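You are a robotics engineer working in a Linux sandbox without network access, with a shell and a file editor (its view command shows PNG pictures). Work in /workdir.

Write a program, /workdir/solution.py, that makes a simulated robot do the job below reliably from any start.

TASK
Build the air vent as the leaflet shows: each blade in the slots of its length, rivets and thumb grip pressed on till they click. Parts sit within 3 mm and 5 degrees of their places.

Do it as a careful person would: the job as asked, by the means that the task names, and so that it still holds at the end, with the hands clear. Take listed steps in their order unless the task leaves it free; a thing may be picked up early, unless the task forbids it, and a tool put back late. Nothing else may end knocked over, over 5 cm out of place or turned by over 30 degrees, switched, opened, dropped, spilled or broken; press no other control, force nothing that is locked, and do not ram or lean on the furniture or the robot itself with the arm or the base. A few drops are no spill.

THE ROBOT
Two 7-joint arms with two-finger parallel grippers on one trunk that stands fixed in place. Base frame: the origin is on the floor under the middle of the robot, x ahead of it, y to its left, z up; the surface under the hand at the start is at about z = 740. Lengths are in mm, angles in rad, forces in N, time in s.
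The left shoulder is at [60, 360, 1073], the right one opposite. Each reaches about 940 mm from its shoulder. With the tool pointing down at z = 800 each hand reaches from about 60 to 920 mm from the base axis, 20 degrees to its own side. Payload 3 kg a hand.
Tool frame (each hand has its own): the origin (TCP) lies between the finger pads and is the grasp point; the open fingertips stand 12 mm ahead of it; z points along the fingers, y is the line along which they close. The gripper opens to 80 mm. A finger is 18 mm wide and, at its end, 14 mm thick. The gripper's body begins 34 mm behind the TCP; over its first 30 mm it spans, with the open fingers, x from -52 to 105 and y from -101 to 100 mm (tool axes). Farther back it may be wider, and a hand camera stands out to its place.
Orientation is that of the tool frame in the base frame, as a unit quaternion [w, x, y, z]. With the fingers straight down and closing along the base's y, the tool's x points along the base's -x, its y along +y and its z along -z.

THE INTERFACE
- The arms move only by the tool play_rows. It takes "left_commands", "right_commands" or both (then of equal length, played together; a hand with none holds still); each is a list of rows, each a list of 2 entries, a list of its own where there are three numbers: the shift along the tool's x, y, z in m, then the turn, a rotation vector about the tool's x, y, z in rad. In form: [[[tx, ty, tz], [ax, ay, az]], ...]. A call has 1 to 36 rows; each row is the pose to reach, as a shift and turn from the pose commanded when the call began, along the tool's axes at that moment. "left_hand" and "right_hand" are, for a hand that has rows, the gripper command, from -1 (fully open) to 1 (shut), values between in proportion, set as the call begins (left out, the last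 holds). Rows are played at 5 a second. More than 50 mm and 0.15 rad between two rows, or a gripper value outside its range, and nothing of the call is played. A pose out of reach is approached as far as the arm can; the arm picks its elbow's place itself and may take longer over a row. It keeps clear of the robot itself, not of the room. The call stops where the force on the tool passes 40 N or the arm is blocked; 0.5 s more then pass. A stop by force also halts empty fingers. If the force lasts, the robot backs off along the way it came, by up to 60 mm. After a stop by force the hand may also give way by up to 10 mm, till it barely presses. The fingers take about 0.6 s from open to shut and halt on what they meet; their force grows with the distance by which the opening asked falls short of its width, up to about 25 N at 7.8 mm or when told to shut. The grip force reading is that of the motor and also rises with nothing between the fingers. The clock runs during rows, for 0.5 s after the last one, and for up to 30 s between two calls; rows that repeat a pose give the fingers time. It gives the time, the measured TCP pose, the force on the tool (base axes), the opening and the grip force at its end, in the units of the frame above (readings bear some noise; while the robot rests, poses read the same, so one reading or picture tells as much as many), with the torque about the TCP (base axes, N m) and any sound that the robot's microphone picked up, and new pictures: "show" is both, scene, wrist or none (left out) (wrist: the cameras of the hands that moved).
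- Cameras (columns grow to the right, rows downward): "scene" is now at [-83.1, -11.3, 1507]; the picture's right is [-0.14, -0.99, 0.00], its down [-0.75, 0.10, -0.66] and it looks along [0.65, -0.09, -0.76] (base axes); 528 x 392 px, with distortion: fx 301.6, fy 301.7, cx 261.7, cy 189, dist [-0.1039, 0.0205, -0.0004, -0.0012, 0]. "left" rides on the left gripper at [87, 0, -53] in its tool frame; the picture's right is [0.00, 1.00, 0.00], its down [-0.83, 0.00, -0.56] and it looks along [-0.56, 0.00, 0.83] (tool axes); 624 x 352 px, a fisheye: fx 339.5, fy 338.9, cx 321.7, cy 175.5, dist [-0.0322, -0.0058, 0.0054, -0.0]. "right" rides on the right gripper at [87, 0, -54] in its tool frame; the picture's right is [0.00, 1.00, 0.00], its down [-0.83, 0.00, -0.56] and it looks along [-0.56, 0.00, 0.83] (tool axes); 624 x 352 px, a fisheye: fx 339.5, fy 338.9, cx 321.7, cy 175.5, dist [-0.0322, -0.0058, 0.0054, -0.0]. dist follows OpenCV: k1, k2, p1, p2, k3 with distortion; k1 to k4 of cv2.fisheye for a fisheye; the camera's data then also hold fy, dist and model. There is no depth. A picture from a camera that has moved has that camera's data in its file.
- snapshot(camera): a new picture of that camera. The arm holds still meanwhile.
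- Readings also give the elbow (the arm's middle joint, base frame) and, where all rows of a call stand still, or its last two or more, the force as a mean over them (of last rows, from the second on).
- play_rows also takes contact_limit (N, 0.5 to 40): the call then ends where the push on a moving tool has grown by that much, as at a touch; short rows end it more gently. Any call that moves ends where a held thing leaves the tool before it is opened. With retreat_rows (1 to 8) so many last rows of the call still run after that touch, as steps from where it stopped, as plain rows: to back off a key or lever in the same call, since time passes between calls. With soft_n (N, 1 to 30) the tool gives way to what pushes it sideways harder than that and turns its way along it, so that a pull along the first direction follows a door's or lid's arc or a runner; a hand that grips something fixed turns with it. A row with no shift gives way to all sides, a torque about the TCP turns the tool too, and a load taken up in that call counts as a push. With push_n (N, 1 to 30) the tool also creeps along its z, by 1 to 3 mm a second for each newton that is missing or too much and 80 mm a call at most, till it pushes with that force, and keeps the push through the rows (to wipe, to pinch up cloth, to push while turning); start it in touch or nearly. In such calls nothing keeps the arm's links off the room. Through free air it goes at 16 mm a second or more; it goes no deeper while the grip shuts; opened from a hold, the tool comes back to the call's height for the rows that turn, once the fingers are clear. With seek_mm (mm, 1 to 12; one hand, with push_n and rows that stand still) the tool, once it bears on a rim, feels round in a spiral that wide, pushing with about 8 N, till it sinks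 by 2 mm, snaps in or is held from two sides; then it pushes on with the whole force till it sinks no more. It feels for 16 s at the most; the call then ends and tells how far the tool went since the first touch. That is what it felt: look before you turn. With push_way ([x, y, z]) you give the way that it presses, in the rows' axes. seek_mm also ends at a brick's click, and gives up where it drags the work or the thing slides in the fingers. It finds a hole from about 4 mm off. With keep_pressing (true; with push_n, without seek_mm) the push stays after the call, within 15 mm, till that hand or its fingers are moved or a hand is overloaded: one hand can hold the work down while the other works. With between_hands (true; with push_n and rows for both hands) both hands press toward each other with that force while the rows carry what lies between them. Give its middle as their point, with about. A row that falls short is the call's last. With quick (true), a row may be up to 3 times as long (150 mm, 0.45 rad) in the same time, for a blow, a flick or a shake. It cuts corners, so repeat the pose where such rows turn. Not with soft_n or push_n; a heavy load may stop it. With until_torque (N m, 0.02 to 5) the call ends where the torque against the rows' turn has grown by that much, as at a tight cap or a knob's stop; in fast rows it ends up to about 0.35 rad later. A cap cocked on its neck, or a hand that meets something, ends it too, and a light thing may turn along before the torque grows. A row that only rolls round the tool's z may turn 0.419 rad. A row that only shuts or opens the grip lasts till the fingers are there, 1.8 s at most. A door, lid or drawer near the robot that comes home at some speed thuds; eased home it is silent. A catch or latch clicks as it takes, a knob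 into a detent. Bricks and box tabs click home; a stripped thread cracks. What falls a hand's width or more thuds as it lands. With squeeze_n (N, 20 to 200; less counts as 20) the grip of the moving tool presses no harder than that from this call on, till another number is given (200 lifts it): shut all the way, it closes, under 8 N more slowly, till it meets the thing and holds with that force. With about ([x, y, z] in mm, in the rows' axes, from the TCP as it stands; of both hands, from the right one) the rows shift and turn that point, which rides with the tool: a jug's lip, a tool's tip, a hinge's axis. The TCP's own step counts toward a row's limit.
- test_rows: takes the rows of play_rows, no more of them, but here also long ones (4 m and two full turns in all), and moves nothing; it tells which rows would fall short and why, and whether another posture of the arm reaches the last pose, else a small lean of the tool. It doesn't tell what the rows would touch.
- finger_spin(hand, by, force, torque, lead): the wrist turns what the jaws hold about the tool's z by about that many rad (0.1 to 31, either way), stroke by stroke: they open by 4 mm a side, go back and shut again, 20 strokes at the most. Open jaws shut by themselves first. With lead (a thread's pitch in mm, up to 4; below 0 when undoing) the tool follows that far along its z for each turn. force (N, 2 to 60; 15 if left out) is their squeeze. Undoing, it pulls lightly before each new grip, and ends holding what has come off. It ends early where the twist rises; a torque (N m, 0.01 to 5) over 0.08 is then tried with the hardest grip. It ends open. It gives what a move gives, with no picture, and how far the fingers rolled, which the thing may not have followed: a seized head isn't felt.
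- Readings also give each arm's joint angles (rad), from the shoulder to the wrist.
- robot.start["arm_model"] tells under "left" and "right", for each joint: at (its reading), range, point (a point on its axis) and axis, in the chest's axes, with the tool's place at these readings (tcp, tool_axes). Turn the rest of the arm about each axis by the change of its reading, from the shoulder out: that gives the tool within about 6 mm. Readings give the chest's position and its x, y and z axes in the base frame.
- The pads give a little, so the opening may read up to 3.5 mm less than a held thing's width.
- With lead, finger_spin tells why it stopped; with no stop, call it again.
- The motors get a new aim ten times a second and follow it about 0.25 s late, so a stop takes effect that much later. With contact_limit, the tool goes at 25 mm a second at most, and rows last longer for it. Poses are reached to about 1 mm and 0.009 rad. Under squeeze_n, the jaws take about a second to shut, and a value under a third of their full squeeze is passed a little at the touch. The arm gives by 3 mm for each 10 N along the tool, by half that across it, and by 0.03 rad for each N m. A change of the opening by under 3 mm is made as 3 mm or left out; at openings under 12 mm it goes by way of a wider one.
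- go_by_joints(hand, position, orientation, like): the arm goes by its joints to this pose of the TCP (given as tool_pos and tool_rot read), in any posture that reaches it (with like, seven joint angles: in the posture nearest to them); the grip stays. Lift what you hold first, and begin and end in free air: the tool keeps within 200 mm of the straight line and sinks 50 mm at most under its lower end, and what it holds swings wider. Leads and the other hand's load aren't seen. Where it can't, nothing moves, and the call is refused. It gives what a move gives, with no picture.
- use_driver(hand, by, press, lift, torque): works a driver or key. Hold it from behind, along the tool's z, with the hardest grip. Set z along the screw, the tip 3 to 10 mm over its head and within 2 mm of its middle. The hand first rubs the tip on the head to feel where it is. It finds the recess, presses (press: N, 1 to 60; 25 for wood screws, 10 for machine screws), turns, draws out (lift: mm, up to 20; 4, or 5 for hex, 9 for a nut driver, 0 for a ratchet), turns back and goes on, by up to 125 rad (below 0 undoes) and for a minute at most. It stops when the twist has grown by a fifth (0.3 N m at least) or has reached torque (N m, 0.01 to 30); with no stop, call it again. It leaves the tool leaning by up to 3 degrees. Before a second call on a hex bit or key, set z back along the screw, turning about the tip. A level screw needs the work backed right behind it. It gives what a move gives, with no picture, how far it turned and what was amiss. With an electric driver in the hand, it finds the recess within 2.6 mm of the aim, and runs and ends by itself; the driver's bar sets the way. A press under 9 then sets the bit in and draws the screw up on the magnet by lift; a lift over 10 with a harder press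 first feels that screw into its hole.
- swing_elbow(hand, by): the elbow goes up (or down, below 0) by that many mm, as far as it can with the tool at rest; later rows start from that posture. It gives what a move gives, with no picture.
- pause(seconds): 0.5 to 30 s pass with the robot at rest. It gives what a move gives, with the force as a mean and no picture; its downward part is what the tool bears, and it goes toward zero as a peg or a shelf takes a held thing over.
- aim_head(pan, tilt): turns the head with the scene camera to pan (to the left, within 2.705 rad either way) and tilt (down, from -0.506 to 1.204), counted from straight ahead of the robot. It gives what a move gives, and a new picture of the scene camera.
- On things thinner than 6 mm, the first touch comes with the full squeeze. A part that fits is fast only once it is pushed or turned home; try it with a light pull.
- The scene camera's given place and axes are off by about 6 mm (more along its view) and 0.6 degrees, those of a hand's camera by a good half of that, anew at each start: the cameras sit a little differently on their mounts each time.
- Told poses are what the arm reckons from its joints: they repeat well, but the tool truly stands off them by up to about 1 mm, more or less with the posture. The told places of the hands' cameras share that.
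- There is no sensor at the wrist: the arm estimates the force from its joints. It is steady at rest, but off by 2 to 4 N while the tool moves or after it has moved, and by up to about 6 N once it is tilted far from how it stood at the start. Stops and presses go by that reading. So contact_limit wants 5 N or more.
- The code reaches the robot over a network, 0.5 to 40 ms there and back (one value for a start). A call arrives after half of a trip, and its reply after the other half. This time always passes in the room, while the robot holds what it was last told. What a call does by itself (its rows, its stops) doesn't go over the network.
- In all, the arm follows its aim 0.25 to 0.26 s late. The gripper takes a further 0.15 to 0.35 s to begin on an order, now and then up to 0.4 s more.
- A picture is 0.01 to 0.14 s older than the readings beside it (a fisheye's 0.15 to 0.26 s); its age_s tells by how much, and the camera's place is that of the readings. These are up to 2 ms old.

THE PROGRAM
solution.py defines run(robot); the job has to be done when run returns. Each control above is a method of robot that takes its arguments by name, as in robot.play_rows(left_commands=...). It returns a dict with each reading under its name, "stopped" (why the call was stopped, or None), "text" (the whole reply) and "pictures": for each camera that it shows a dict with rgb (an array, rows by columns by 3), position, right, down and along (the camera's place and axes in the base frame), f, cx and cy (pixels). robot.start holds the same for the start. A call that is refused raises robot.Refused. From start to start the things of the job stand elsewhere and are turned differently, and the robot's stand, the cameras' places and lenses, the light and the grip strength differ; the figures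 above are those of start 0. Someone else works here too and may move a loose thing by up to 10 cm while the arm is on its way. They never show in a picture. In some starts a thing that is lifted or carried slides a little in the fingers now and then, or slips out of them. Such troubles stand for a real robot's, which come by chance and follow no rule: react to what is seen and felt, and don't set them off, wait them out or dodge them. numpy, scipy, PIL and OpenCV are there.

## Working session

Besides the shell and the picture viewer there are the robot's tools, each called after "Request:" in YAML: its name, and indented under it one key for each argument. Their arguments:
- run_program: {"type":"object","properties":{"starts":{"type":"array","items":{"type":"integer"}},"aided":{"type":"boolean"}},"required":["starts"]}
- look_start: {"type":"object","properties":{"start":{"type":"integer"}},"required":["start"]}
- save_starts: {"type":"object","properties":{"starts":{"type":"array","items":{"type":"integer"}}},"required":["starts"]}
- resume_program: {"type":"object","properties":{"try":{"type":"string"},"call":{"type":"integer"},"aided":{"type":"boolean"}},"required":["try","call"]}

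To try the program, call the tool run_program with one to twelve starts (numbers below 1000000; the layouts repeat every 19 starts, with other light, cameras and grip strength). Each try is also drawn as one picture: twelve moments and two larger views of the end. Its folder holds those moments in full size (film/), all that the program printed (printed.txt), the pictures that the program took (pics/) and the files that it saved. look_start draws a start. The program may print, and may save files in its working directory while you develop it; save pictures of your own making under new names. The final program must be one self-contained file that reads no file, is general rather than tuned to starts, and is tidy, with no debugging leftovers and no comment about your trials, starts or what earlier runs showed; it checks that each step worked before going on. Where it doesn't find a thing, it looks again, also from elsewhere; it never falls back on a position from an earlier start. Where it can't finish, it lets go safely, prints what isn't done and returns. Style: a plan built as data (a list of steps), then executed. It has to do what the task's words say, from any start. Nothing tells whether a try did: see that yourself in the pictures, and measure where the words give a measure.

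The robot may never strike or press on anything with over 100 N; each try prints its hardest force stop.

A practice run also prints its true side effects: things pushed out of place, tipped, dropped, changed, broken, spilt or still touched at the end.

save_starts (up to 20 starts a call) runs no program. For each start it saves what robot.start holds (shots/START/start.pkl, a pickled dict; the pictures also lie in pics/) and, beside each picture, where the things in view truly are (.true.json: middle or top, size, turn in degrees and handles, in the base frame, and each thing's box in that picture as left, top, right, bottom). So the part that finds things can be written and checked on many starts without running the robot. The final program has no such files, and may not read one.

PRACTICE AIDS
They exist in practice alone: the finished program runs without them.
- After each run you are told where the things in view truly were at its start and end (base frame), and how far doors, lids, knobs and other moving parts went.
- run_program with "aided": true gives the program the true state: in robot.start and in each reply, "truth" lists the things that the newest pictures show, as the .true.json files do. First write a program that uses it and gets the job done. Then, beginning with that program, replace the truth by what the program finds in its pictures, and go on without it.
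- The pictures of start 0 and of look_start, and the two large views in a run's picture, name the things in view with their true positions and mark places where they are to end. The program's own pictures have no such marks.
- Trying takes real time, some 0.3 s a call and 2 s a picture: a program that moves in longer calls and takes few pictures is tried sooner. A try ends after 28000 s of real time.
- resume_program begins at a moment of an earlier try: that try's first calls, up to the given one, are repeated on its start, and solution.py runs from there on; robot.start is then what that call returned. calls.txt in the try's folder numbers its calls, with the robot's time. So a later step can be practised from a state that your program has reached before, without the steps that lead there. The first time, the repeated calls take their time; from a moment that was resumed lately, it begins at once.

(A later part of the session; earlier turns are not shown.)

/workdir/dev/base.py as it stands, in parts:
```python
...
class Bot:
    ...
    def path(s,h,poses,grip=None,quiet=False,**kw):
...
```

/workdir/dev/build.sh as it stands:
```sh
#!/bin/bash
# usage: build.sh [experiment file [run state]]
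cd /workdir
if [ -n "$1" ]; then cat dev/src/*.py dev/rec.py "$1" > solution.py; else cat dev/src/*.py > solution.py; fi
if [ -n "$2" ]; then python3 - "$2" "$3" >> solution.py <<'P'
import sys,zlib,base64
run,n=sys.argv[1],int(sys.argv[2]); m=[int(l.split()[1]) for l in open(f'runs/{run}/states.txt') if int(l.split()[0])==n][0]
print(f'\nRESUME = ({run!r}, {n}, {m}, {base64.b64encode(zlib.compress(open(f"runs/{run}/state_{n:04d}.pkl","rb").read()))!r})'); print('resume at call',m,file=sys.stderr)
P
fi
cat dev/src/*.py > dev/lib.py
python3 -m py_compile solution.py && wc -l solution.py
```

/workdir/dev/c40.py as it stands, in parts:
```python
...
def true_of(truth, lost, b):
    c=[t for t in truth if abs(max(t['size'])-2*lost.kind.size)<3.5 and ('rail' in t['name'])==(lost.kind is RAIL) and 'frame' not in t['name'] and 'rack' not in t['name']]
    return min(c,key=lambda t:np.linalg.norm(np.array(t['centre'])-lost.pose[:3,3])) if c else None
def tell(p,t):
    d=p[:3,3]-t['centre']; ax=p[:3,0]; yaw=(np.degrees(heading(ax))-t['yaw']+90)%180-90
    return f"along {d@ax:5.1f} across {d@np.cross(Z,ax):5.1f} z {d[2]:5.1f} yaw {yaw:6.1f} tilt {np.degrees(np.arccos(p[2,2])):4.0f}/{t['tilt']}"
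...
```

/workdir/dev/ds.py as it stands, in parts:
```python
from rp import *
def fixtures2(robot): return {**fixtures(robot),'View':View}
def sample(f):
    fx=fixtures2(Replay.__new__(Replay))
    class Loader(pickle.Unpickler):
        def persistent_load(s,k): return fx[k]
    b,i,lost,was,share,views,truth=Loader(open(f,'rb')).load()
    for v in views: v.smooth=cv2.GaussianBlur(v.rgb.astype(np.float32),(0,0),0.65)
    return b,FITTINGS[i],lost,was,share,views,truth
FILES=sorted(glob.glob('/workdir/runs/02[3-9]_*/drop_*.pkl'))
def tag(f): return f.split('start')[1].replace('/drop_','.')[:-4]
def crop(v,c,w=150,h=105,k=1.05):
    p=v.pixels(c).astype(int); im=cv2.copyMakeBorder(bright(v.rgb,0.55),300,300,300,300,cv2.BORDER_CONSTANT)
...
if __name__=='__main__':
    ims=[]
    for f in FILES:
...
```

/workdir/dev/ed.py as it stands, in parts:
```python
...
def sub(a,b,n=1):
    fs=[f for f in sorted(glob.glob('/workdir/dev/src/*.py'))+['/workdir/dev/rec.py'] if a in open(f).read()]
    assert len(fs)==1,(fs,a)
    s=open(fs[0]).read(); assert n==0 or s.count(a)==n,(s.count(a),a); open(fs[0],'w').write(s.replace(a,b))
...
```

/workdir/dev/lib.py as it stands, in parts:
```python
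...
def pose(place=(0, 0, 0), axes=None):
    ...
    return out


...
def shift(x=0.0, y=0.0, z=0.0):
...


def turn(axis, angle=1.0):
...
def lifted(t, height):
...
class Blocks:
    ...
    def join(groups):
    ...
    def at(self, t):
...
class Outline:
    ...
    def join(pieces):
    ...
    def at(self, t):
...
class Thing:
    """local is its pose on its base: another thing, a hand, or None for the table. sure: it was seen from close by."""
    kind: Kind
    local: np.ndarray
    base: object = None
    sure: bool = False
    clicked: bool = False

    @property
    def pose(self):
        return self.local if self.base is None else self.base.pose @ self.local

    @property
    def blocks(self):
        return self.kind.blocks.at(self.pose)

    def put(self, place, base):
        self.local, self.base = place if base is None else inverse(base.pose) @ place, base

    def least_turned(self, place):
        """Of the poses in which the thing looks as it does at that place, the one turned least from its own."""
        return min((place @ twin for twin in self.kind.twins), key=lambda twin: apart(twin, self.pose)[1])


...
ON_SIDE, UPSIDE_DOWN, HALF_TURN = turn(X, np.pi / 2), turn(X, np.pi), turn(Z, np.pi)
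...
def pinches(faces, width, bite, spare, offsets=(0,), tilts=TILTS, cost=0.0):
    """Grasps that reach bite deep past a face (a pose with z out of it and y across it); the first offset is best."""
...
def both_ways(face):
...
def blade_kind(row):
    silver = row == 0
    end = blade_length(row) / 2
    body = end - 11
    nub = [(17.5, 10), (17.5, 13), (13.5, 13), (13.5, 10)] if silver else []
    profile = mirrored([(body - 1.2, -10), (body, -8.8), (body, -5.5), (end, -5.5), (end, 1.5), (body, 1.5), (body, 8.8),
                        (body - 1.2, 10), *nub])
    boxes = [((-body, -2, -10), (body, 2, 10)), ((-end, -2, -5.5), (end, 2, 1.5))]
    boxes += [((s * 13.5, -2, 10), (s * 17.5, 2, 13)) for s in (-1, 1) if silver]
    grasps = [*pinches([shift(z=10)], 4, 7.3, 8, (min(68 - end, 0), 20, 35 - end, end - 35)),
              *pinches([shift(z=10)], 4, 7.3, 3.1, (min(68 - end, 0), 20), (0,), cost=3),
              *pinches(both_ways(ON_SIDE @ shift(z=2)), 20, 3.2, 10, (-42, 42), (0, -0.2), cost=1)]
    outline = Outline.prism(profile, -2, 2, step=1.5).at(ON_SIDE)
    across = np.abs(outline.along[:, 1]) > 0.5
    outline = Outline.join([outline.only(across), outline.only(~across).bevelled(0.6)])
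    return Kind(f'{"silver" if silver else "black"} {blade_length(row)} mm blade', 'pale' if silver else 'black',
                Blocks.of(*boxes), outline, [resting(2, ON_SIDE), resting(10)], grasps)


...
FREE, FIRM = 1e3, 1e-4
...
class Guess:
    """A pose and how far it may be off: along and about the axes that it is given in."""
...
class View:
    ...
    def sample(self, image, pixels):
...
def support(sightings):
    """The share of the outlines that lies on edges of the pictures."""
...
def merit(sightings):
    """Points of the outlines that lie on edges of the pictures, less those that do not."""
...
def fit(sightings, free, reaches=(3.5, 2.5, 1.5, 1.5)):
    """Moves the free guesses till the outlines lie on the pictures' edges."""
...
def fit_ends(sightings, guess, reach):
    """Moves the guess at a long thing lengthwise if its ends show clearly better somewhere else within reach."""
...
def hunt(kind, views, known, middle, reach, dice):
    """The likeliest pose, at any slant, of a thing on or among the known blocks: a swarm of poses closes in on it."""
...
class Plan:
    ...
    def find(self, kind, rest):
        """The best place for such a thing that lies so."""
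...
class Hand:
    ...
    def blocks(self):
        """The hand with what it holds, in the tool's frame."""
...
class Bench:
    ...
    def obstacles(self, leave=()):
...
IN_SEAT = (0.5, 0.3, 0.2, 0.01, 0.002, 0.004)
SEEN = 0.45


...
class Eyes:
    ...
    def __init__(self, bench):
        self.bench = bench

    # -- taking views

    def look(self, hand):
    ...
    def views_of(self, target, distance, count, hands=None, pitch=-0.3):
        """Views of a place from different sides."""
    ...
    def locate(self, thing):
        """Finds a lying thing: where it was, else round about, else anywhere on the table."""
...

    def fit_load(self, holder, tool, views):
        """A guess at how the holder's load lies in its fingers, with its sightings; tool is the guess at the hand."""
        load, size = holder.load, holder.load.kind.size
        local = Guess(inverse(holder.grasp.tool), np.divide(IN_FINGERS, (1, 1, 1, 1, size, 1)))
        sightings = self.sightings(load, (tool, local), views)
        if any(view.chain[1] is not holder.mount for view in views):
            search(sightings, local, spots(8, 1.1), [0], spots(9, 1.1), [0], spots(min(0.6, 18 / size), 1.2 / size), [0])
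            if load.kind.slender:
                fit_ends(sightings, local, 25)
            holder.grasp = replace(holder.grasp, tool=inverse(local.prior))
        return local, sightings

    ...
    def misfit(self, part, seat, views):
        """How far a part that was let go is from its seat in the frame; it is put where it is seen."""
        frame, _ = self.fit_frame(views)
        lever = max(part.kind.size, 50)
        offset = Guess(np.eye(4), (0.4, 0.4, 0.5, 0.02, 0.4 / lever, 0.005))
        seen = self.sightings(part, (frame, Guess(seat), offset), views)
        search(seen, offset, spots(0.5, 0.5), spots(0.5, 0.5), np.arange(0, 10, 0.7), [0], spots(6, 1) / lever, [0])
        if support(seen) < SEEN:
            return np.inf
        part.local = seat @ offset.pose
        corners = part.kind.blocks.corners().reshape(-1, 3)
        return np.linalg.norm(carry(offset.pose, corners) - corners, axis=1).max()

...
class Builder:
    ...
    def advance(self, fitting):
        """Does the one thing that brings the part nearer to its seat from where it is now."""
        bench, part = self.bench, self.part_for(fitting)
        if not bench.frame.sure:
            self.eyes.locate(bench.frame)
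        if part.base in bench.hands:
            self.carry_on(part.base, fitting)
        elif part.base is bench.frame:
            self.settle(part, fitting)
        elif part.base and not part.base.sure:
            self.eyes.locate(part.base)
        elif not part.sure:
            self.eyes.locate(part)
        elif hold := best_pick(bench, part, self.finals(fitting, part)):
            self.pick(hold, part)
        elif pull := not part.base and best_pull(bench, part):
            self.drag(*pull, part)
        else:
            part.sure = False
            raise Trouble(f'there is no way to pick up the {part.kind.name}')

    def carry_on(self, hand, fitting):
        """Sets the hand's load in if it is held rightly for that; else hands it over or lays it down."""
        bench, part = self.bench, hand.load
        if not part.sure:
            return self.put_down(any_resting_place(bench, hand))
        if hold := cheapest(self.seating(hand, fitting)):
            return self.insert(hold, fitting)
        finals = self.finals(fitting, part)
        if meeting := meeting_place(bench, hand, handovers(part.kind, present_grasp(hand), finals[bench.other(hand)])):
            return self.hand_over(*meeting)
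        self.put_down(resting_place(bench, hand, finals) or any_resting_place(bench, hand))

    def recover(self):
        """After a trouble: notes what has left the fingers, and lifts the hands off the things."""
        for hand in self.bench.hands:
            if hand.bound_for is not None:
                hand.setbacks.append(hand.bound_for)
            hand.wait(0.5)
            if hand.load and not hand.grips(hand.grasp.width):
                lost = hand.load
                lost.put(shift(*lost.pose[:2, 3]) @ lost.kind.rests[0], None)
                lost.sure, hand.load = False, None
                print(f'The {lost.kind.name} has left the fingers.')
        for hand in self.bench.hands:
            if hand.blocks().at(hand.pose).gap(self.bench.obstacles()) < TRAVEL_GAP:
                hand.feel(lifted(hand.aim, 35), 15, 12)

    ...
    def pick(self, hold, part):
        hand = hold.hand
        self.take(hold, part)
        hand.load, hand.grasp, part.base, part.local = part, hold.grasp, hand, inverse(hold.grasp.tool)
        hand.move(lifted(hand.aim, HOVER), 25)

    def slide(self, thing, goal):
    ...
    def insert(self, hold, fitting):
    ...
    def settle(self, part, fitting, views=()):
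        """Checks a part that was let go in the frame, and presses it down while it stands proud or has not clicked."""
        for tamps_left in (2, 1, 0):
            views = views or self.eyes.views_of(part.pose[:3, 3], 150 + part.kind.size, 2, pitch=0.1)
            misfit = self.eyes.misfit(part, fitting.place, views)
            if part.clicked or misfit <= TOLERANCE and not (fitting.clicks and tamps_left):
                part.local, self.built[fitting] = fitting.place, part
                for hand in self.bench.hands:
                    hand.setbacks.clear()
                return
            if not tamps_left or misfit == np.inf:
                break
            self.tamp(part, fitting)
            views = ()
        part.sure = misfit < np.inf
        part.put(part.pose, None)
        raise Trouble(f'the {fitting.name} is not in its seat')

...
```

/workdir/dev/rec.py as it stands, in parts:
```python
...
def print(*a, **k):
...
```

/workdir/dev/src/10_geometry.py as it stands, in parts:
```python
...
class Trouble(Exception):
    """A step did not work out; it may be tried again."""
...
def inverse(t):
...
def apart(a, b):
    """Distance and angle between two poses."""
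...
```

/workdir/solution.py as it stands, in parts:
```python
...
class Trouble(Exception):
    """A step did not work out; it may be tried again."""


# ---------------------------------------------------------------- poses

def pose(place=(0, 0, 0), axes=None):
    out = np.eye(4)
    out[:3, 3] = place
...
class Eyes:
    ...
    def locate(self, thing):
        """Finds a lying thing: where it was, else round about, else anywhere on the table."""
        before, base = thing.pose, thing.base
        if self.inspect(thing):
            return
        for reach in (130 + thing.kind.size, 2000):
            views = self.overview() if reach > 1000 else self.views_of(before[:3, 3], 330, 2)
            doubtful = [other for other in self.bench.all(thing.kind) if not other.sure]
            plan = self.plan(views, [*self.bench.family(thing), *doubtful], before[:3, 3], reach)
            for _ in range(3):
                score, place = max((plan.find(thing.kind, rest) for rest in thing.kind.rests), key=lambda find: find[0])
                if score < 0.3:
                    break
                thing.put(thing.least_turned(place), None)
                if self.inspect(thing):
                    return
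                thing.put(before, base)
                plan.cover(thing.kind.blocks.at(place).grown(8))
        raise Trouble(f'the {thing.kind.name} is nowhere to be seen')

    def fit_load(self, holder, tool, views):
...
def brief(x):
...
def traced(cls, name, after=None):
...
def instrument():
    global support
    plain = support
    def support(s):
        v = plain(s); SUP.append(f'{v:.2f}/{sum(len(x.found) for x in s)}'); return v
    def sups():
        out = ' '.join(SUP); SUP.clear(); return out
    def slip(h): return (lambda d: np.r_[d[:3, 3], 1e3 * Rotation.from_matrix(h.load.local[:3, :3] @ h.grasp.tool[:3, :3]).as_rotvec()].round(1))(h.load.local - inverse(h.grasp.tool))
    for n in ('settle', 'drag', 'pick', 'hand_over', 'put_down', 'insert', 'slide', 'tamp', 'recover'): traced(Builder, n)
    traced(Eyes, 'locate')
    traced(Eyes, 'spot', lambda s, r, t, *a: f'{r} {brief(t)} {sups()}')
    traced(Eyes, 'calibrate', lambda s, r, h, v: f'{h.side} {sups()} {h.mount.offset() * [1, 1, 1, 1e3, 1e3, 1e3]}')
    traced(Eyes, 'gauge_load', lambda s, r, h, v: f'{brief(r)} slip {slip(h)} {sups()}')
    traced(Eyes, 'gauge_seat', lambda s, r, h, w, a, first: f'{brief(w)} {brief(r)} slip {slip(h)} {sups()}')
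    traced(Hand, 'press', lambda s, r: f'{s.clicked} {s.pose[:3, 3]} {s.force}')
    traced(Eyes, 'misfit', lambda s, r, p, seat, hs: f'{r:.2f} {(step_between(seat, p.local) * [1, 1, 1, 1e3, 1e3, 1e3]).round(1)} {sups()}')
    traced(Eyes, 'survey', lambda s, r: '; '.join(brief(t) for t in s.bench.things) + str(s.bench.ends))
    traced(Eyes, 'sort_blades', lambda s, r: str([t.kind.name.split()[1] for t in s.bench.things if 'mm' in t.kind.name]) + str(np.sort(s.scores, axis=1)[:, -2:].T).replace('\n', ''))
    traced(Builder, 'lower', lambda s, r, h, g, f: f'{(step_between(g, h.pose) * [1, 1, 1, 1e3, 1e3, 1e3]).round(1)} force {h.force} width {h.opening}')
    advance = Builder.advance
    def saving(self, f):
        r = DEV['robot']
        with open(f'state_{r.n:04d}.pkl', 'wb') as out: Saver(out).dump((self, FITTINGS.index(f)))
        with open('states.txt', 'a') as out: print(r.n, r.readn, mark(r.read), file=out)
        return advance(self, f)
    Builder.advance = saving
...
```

```bash
cd /workdir && cat > /tmp/p1.py <<'E'
import sys; sys.path.insert(0,'/workdir/dev'); from ed import *
sub('''    """local is its pose on its base: another thing, a hand, or None for the table. sure: it was seen from close by."""
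    kind: Kind
    local: np.ndarray
    base: object = None
    sure: bool = False
''','''    """local is its pose on its base: another thing, a hand, or None for the table.

    sure: it was seen from close by and not touched since. fallen: it may lie anyhow, also on other things.
    """
    kind: Kind
    local: np.ndarray
    base: object = None
    sure: bool = False
    fallen: bool = False
''')
sub('''              *pinches(both_ways(ON_SIDE @ shift(z=2)), 20, 3.2, 10, (-42, 42), (0, -0.2), cost=1)]
''','''              *pinches(both_ways(ON_SIDE @ shift(z=2)), 20, 3.2, 10, (-42, 42), (0, -0.2), cost=2),
              *pinches(both_ways(ON_SIDE @ shift(z=2)), 20, 7, 10, (-42, 42), (0, -0.2), cost=1)]
''')
sub('''    def fit_load(self, holder, tool, views):
''','''    def rummage(self, thing, views):
        """Looks for a thing at any slant on or among the others; tells whether the views show it."""
        kind, known = thing.kind, self.bench.obstacles([thing])

        def fitted(place, roll):
            offset = Guess(np.eye(4), (3, 3, 3, roll, 0.05, 0.05))
            sightings = self.sightings(thing, (Guess(place), offset), views)
            fit(sightings, [offset])
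            if kind.slender:
                fit_ends(sightings, offset, 25)
            return merit(sightings), support(sightings), place @ offset.pose

        finds = [fitted(hunt(kind, views, known, thing.pose[:3, 3], 90, self.dice), 0.05) for _ in range(3)]
        if kind.slender:
            place = max(finds, key=lambda find: find[0])[2]
            level = place @ turn(X, -np.arctan2(place[2, 1], place[2, 2]))
            finds += [fitted(level @ turn(X, roll), FIRM) for roll in (0, np.pi / 2, -np.pi / 2)]
            finds = [(worth + 40 * (abs(at[2, 1] * at[2, 2]) < 0.02), share, at) for worth, share, at in finds
                     if at[2, 2] > -0.7]
        _, share, place = max(finds, key=lambda find: find[0])
        gap = kind.blocks.at(place).gap(known)
        thing.sure = share > SEEN + 0.05 and abs(gap) < 5
        if thing.sure:
            thing.put(lifted(place, -np.clip(gap, -1.5, 1.5)), None)
        return thing.sure

    def fit_load(self, holder, tool, views):
''')
sub('''        self.bench = bench

    # -- taking views''','''        self.bench = bench
        self.dice = np.random.default_rng(0)

    # -- taking views''')
E
python3 /tmp/p1.py && dev/build.sh dev/e0.py && cat > dev/c42.py <<'E'
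from c40 import *
import lib
for f in FILES[int(sys.argv[1])::2]:
    b,fit_,lost,was,share,views,truth=sample(f)
    if lost.base: continue
    t=true_of(truth,lost,b); t0=time.time(); b.eyes.dice=np.random.default_rng(int(sys.argv[2]))
    sups=[]; plain=lib.support; pm=lib.merit
    def sup(S): sups.append(f'{pm(S):.0f}/{plain(S):.2f}'); return plain(S)
    lib.support=sup
    r=b.eyes.rummage(lost,views); lib.support=plain
    print(tag(f),lost.kind.name[:9],r,tell(lost.pose,t).replace("along","a").replace("across","c") if r else '',' '.join(sups),round(time.time()-t0),flush=True)
E
cd dev && (python3 c42.py 0 0 > /tmp/o0 2>&1 & python3 c42.py 1 0 > /tmp/o1 2>&1; wait; sort /tmp/o0 /tmp/o1)
```

```text
2405 solution.py
100.0 black 169 False  901/0.85 915/0.83 930/0.83 923/0.86 -931/0.09 -1013/0.06 14
100.1 silver 16 True a  -0.2 c  -1.0 z  -1.1 yaw    0.4 tilt    3/3 529/0.74 404/0.68 593/0.78 547/0.75 -817/0.13 -766/0.16 14
101.0 black 185 True a  -1.6 c   0.5 z   0.2 yaw    0.4 tilt    1/0 476/0.68 541/0.70 612/0.73 594/0.72 -1072/0.09 -1132/0.07 15
101.1 black 177 True a  56.2 c  11.6 z -19.0 yaw  -34.5 tilt    0/5 500/0.70 591/0.73 551/0.71 631/0.75 -1010/0.11 -971/0.12 14
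101.2 keeper ra True a   0.4 c   0.4 z   0.2 yaw   89.7 tilt   93/90 563/0.76 563/0.77 563/0.76 -290/0.36 466/0.72 466/0.72 13
102.0 black 169 False  605/0.76 599/0.75 630/0.78 571/0.75 -961/0.07 -979/0.05 14
102.1 silver 16 True a   0.1 c   1.7 z   1.0 yaw   -0.2 tilt   89/94 776/0.85 811/0.84 815/0.85 -1003/0.09 453/0.71 733/0.84 13
103.0 silver 16 True a  -0.0 c  -0.3 z  -1.5 yaw    0.0 tilt    8/8 655/0.78 209/0.59 691/0.81 651/0.78 -555/0.22 -647/0.19 13
105.0 black 145 False  563/0.78 512/0.77 536/0.77 553/0.80 -772/0.11 -827/0.08 12
105.1 black 137 True a  -1.3 c   1.0 z   1.3 yaw   -0.6 tilt   22/25 620/0.78 619/0.78 542/0.75 3/0.50 -385/0.31 -619/0.19 12
106.0 black 177 False  881/0.82 856/0.84 847/0.81 846/0.83 -875/0.11 -854/0.14 13
106.1 black 169 True a   1.7 c   0.1 z   0.2 yaw    0.6 tilt   86/90 350/0.65 435/0.69 463/0.70 -1193/0.06 376/0.66 104/0.54 13
106.2 keeper ra True a   1.2 c  -0.1 z  -0.7 yaw  -89.4 tilt    3/180 603/0.77 611/0.77 603/0.77 510/0.73 -227/0.39 -235/0.39 14
107.0 black 177 False  232/0.60 317/0.64 -91/0.46 295/0.69 -399/0.14 -464/0.21 14
107.1 black 169 True a   0.9 c  -0.0 z  -1.1 yaw   -0.4 tilt    1/0 911/0.84 919/0.84 930/0.84 916/0.84 -942/0.11 -943/0.11 15
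107.2 keeper ra False  -339/0.26 -449/0.30 -499/0.28 -306/0.35 -238/0.30 -232/0.30 14
108.0 black 177 True a  -1.1 c   1.0 z   0.6 yaw   -0.2 tilt   90/90 557/0.72 510/0.71 522/0.71 -1047/0.07 554/0.72 430/0.67 15
108.1 black 169 True a   0.9 c   0.3 z  -0.1 yaw    0.0 tilt   90/93 450/0.69 445/0.70 430/0.69 -1016/0.07 465/0.70 300/0.63 15
108.2 keeper ra True a   1.0 c   0.5 z  -0.5 yaw   89.8 tilt    0/0 585/0.76 629/0.79 644/0.79 610/0.77 -376/0.34 -372/0.34 15
109.0 black 185 True a   0.2 c   0.1 z   1.0 yaw   -0.6 tilt   90/90 312/0.63 347/0.64 459/0.67 -1164/0.07 300/0.61 476/0.68 15
109.1 black 177 True a  -0.4 c   0.1 z  -0.1 yaw   -0.6 tilt   97/91 482/0.69 477/0.69 428/0.67 -1095/0.07 408/0.66 227/0.59 15
109.2 keeper ra False  -317/0.34 -387/0.33 -469/0.28 -484/0.25 -313/0.35 -320/0.34 15
110.0 black 169 True a   0.1 c  -0.5 z   0.2 yaw    0.3 tilt  102/102 444/0.67 459/0.68 230/0.59 -908/0.11 407/0.67 226/0.59 15
110.1 silver 16 True a   0.0 c   1.7 z   1.3 yaw    0.3 tilt   95/94 902/0.88 912/0.89 907/0.88 -943/0.10 836/0.85 466/0.70 15
111.0 black 177 True a  -1.3 c   0.7 z   0.5 yaw    0.5 tilt   90/88 701/0.78 727/0.79 714/0.78 -1036/0.08 422/0.67 713/0.78 15
111.1 black 169 True a  -1.6 c   0.7 z   1.1 yaw    0.2 tilt   87/88 565/0.73 537/0.72 366/0.65 -980/0.08 337/0.64 503/0.71 15
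```

```bash
cd /workdir && cat > /tmp/p2.py <<'E'
import sys; sys.path.insert(0,'/workdir/dev'); from ed import *
sub('''        thing.sure = share > SEEN + 0.05 and abs(gap) < 5
        if thing.sure:
            thing.put(lifted(place, -np.clip(gap, -1.5, 1.5)), None)
''','''        thing.sure = share > CLEARLY_SEEN and gap < 5
        if thing.sure:
            thing.put(lifted(place, -gap if abs(gap) < 2 else 0), None)
''')
sub('''SEEN = 0.45
''','''SEEN, CLEARLY_SEEN = 0.45, 0.55
''')
sub('''        if support(seen) < SEEN:
            return np.inf
''','''        if support(seen) < (CLEARLY_SEEN if part.fallen else SEEN):
            return np.inf
''')
sub('''        elif not part.sure:
            self.eyes.locate(part)
        elif hold''','''        elif not part.sure:
            self.find(part, fitting)
        elif hold''')
sub('''    def carry_on(self, hand, fitting):
''','''    def find(self, part, fitting):
        """Finds a part. One that has fallen may also be in its seat, or on other things; a missing one has fallen."""
        eyes, frame, last = self.eyes, self.bench.frame, part.pose
        if part.fallen:
            views = eyes.views_of(last[:3, 3], 190 + part.kind.size, 4, pitch=-0.1)
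            if apart(last, frame.pose @ fitting.place)[0] < 70:
                part.put(frame.pose @ fitting.place, frame)
                if eyes.misfit(part, fitting.place, views) < np.inf:
                    return
                part.put(last, None)
            if eyes.rummage(part, views):
                return
        if not eyes.locate(part):
            part.put(shift(*frame.pose[:2, 3]) @ part.kind.rests[0], None)
            part.fallen = True
            raise Trouble(f'the {part.kind.name} is nowhere to be seen')

    def carry_on(self, hand, fitting):
''')
sub('''                lost.sure, hand.load = False, None
''','''                lost.sure, lost.fallen, hand.load = False, True, None
''')
sub('''        hand.load, hand.grasp, part.base, part.local = part, hold.grasp, hand, inverse(hold.grasp.tool)
''','''        hand.load, hand.grasp, part.base, part.local = part, hold.grasp, hand, inverse(hold.grasp.tool)
        part.fallen = False
''')
sub('''        part.sure = misfit < np.inf
        part.put(part.pose, None)
''','''        part.sure, part.fallen = misfit < np.inf, True
        part.put(part.pose, None)
''')
E
python3 /tmp/p2.py; grep -n "locate" dev/src/*.py
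```

```text
dev/src/65_eyes.py:192:    def locate(self, thing):
dev/src/65_eyes.py:389:            self.locate(rack)
dev/src/80_work.py:63:            self.eyes.locate(thing)
dev/src/80_work.py:118:            self.eyes.locate(bench.frame)
dev/src/80_work.py:124:            self.eyes.locate(part.base)
dev/src/80_work.py:147:        if not eyes.locate(part):
dev/src/80_work.py:244:        self.eyes.locate(thing)
```

```bash
cd /workdir && cat > /tmp/p3.py <<'E'
import sys; sys.path.insert(0,'/workdir/dev'); from ed import *
sub('''    """A step did not work out; it may be tried again."""

''','''    """A step did not work out; it may be tried again."""


class Missing(Trouble):
    """A thing does not show anywhere on the table."""

''')
sub('''        raise Trouble(f'the {thing.kind.name} is nowhere to be seen')
''','''        raise Missing(f'the {thing.kind.name} is nowhere to be seen')
''')
sub('''        if not eyes.locate(part):
            part.put(shift(*frame.pose[:2, 3]) @ part.kind.rests[0], None)
            part.fallen = True
            raise Trouble(f'the {part.kind.name} is nowhere to be seen')
''','''        try:
            eyes.locate(part)
        except Missing:
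            part.put(shift(*frame.pose[:2, 3]) @ part.kind.rests[0], None)
            part.fallen = True
            raise
''')
sub('''    traced(Eyes, 'locate')
''','''    traced(Eyes, 'locate')
    traced(Eyes, 'rummage', lambda s, r, t, v: f'{r} {brief(t)} tilt {np.degrees(np.arccos(np.clip(t.pose[2, 2], -1, 1))):.0f} {sups()}')
''')
E
python3 /tmp/p3.py; dev/build.sh dev/e0.py && cp -r dev/src dev/src_024 && python3 -m pyflakes solution.py 2>/dev/null | head
```

```text
2430 solution.py
```

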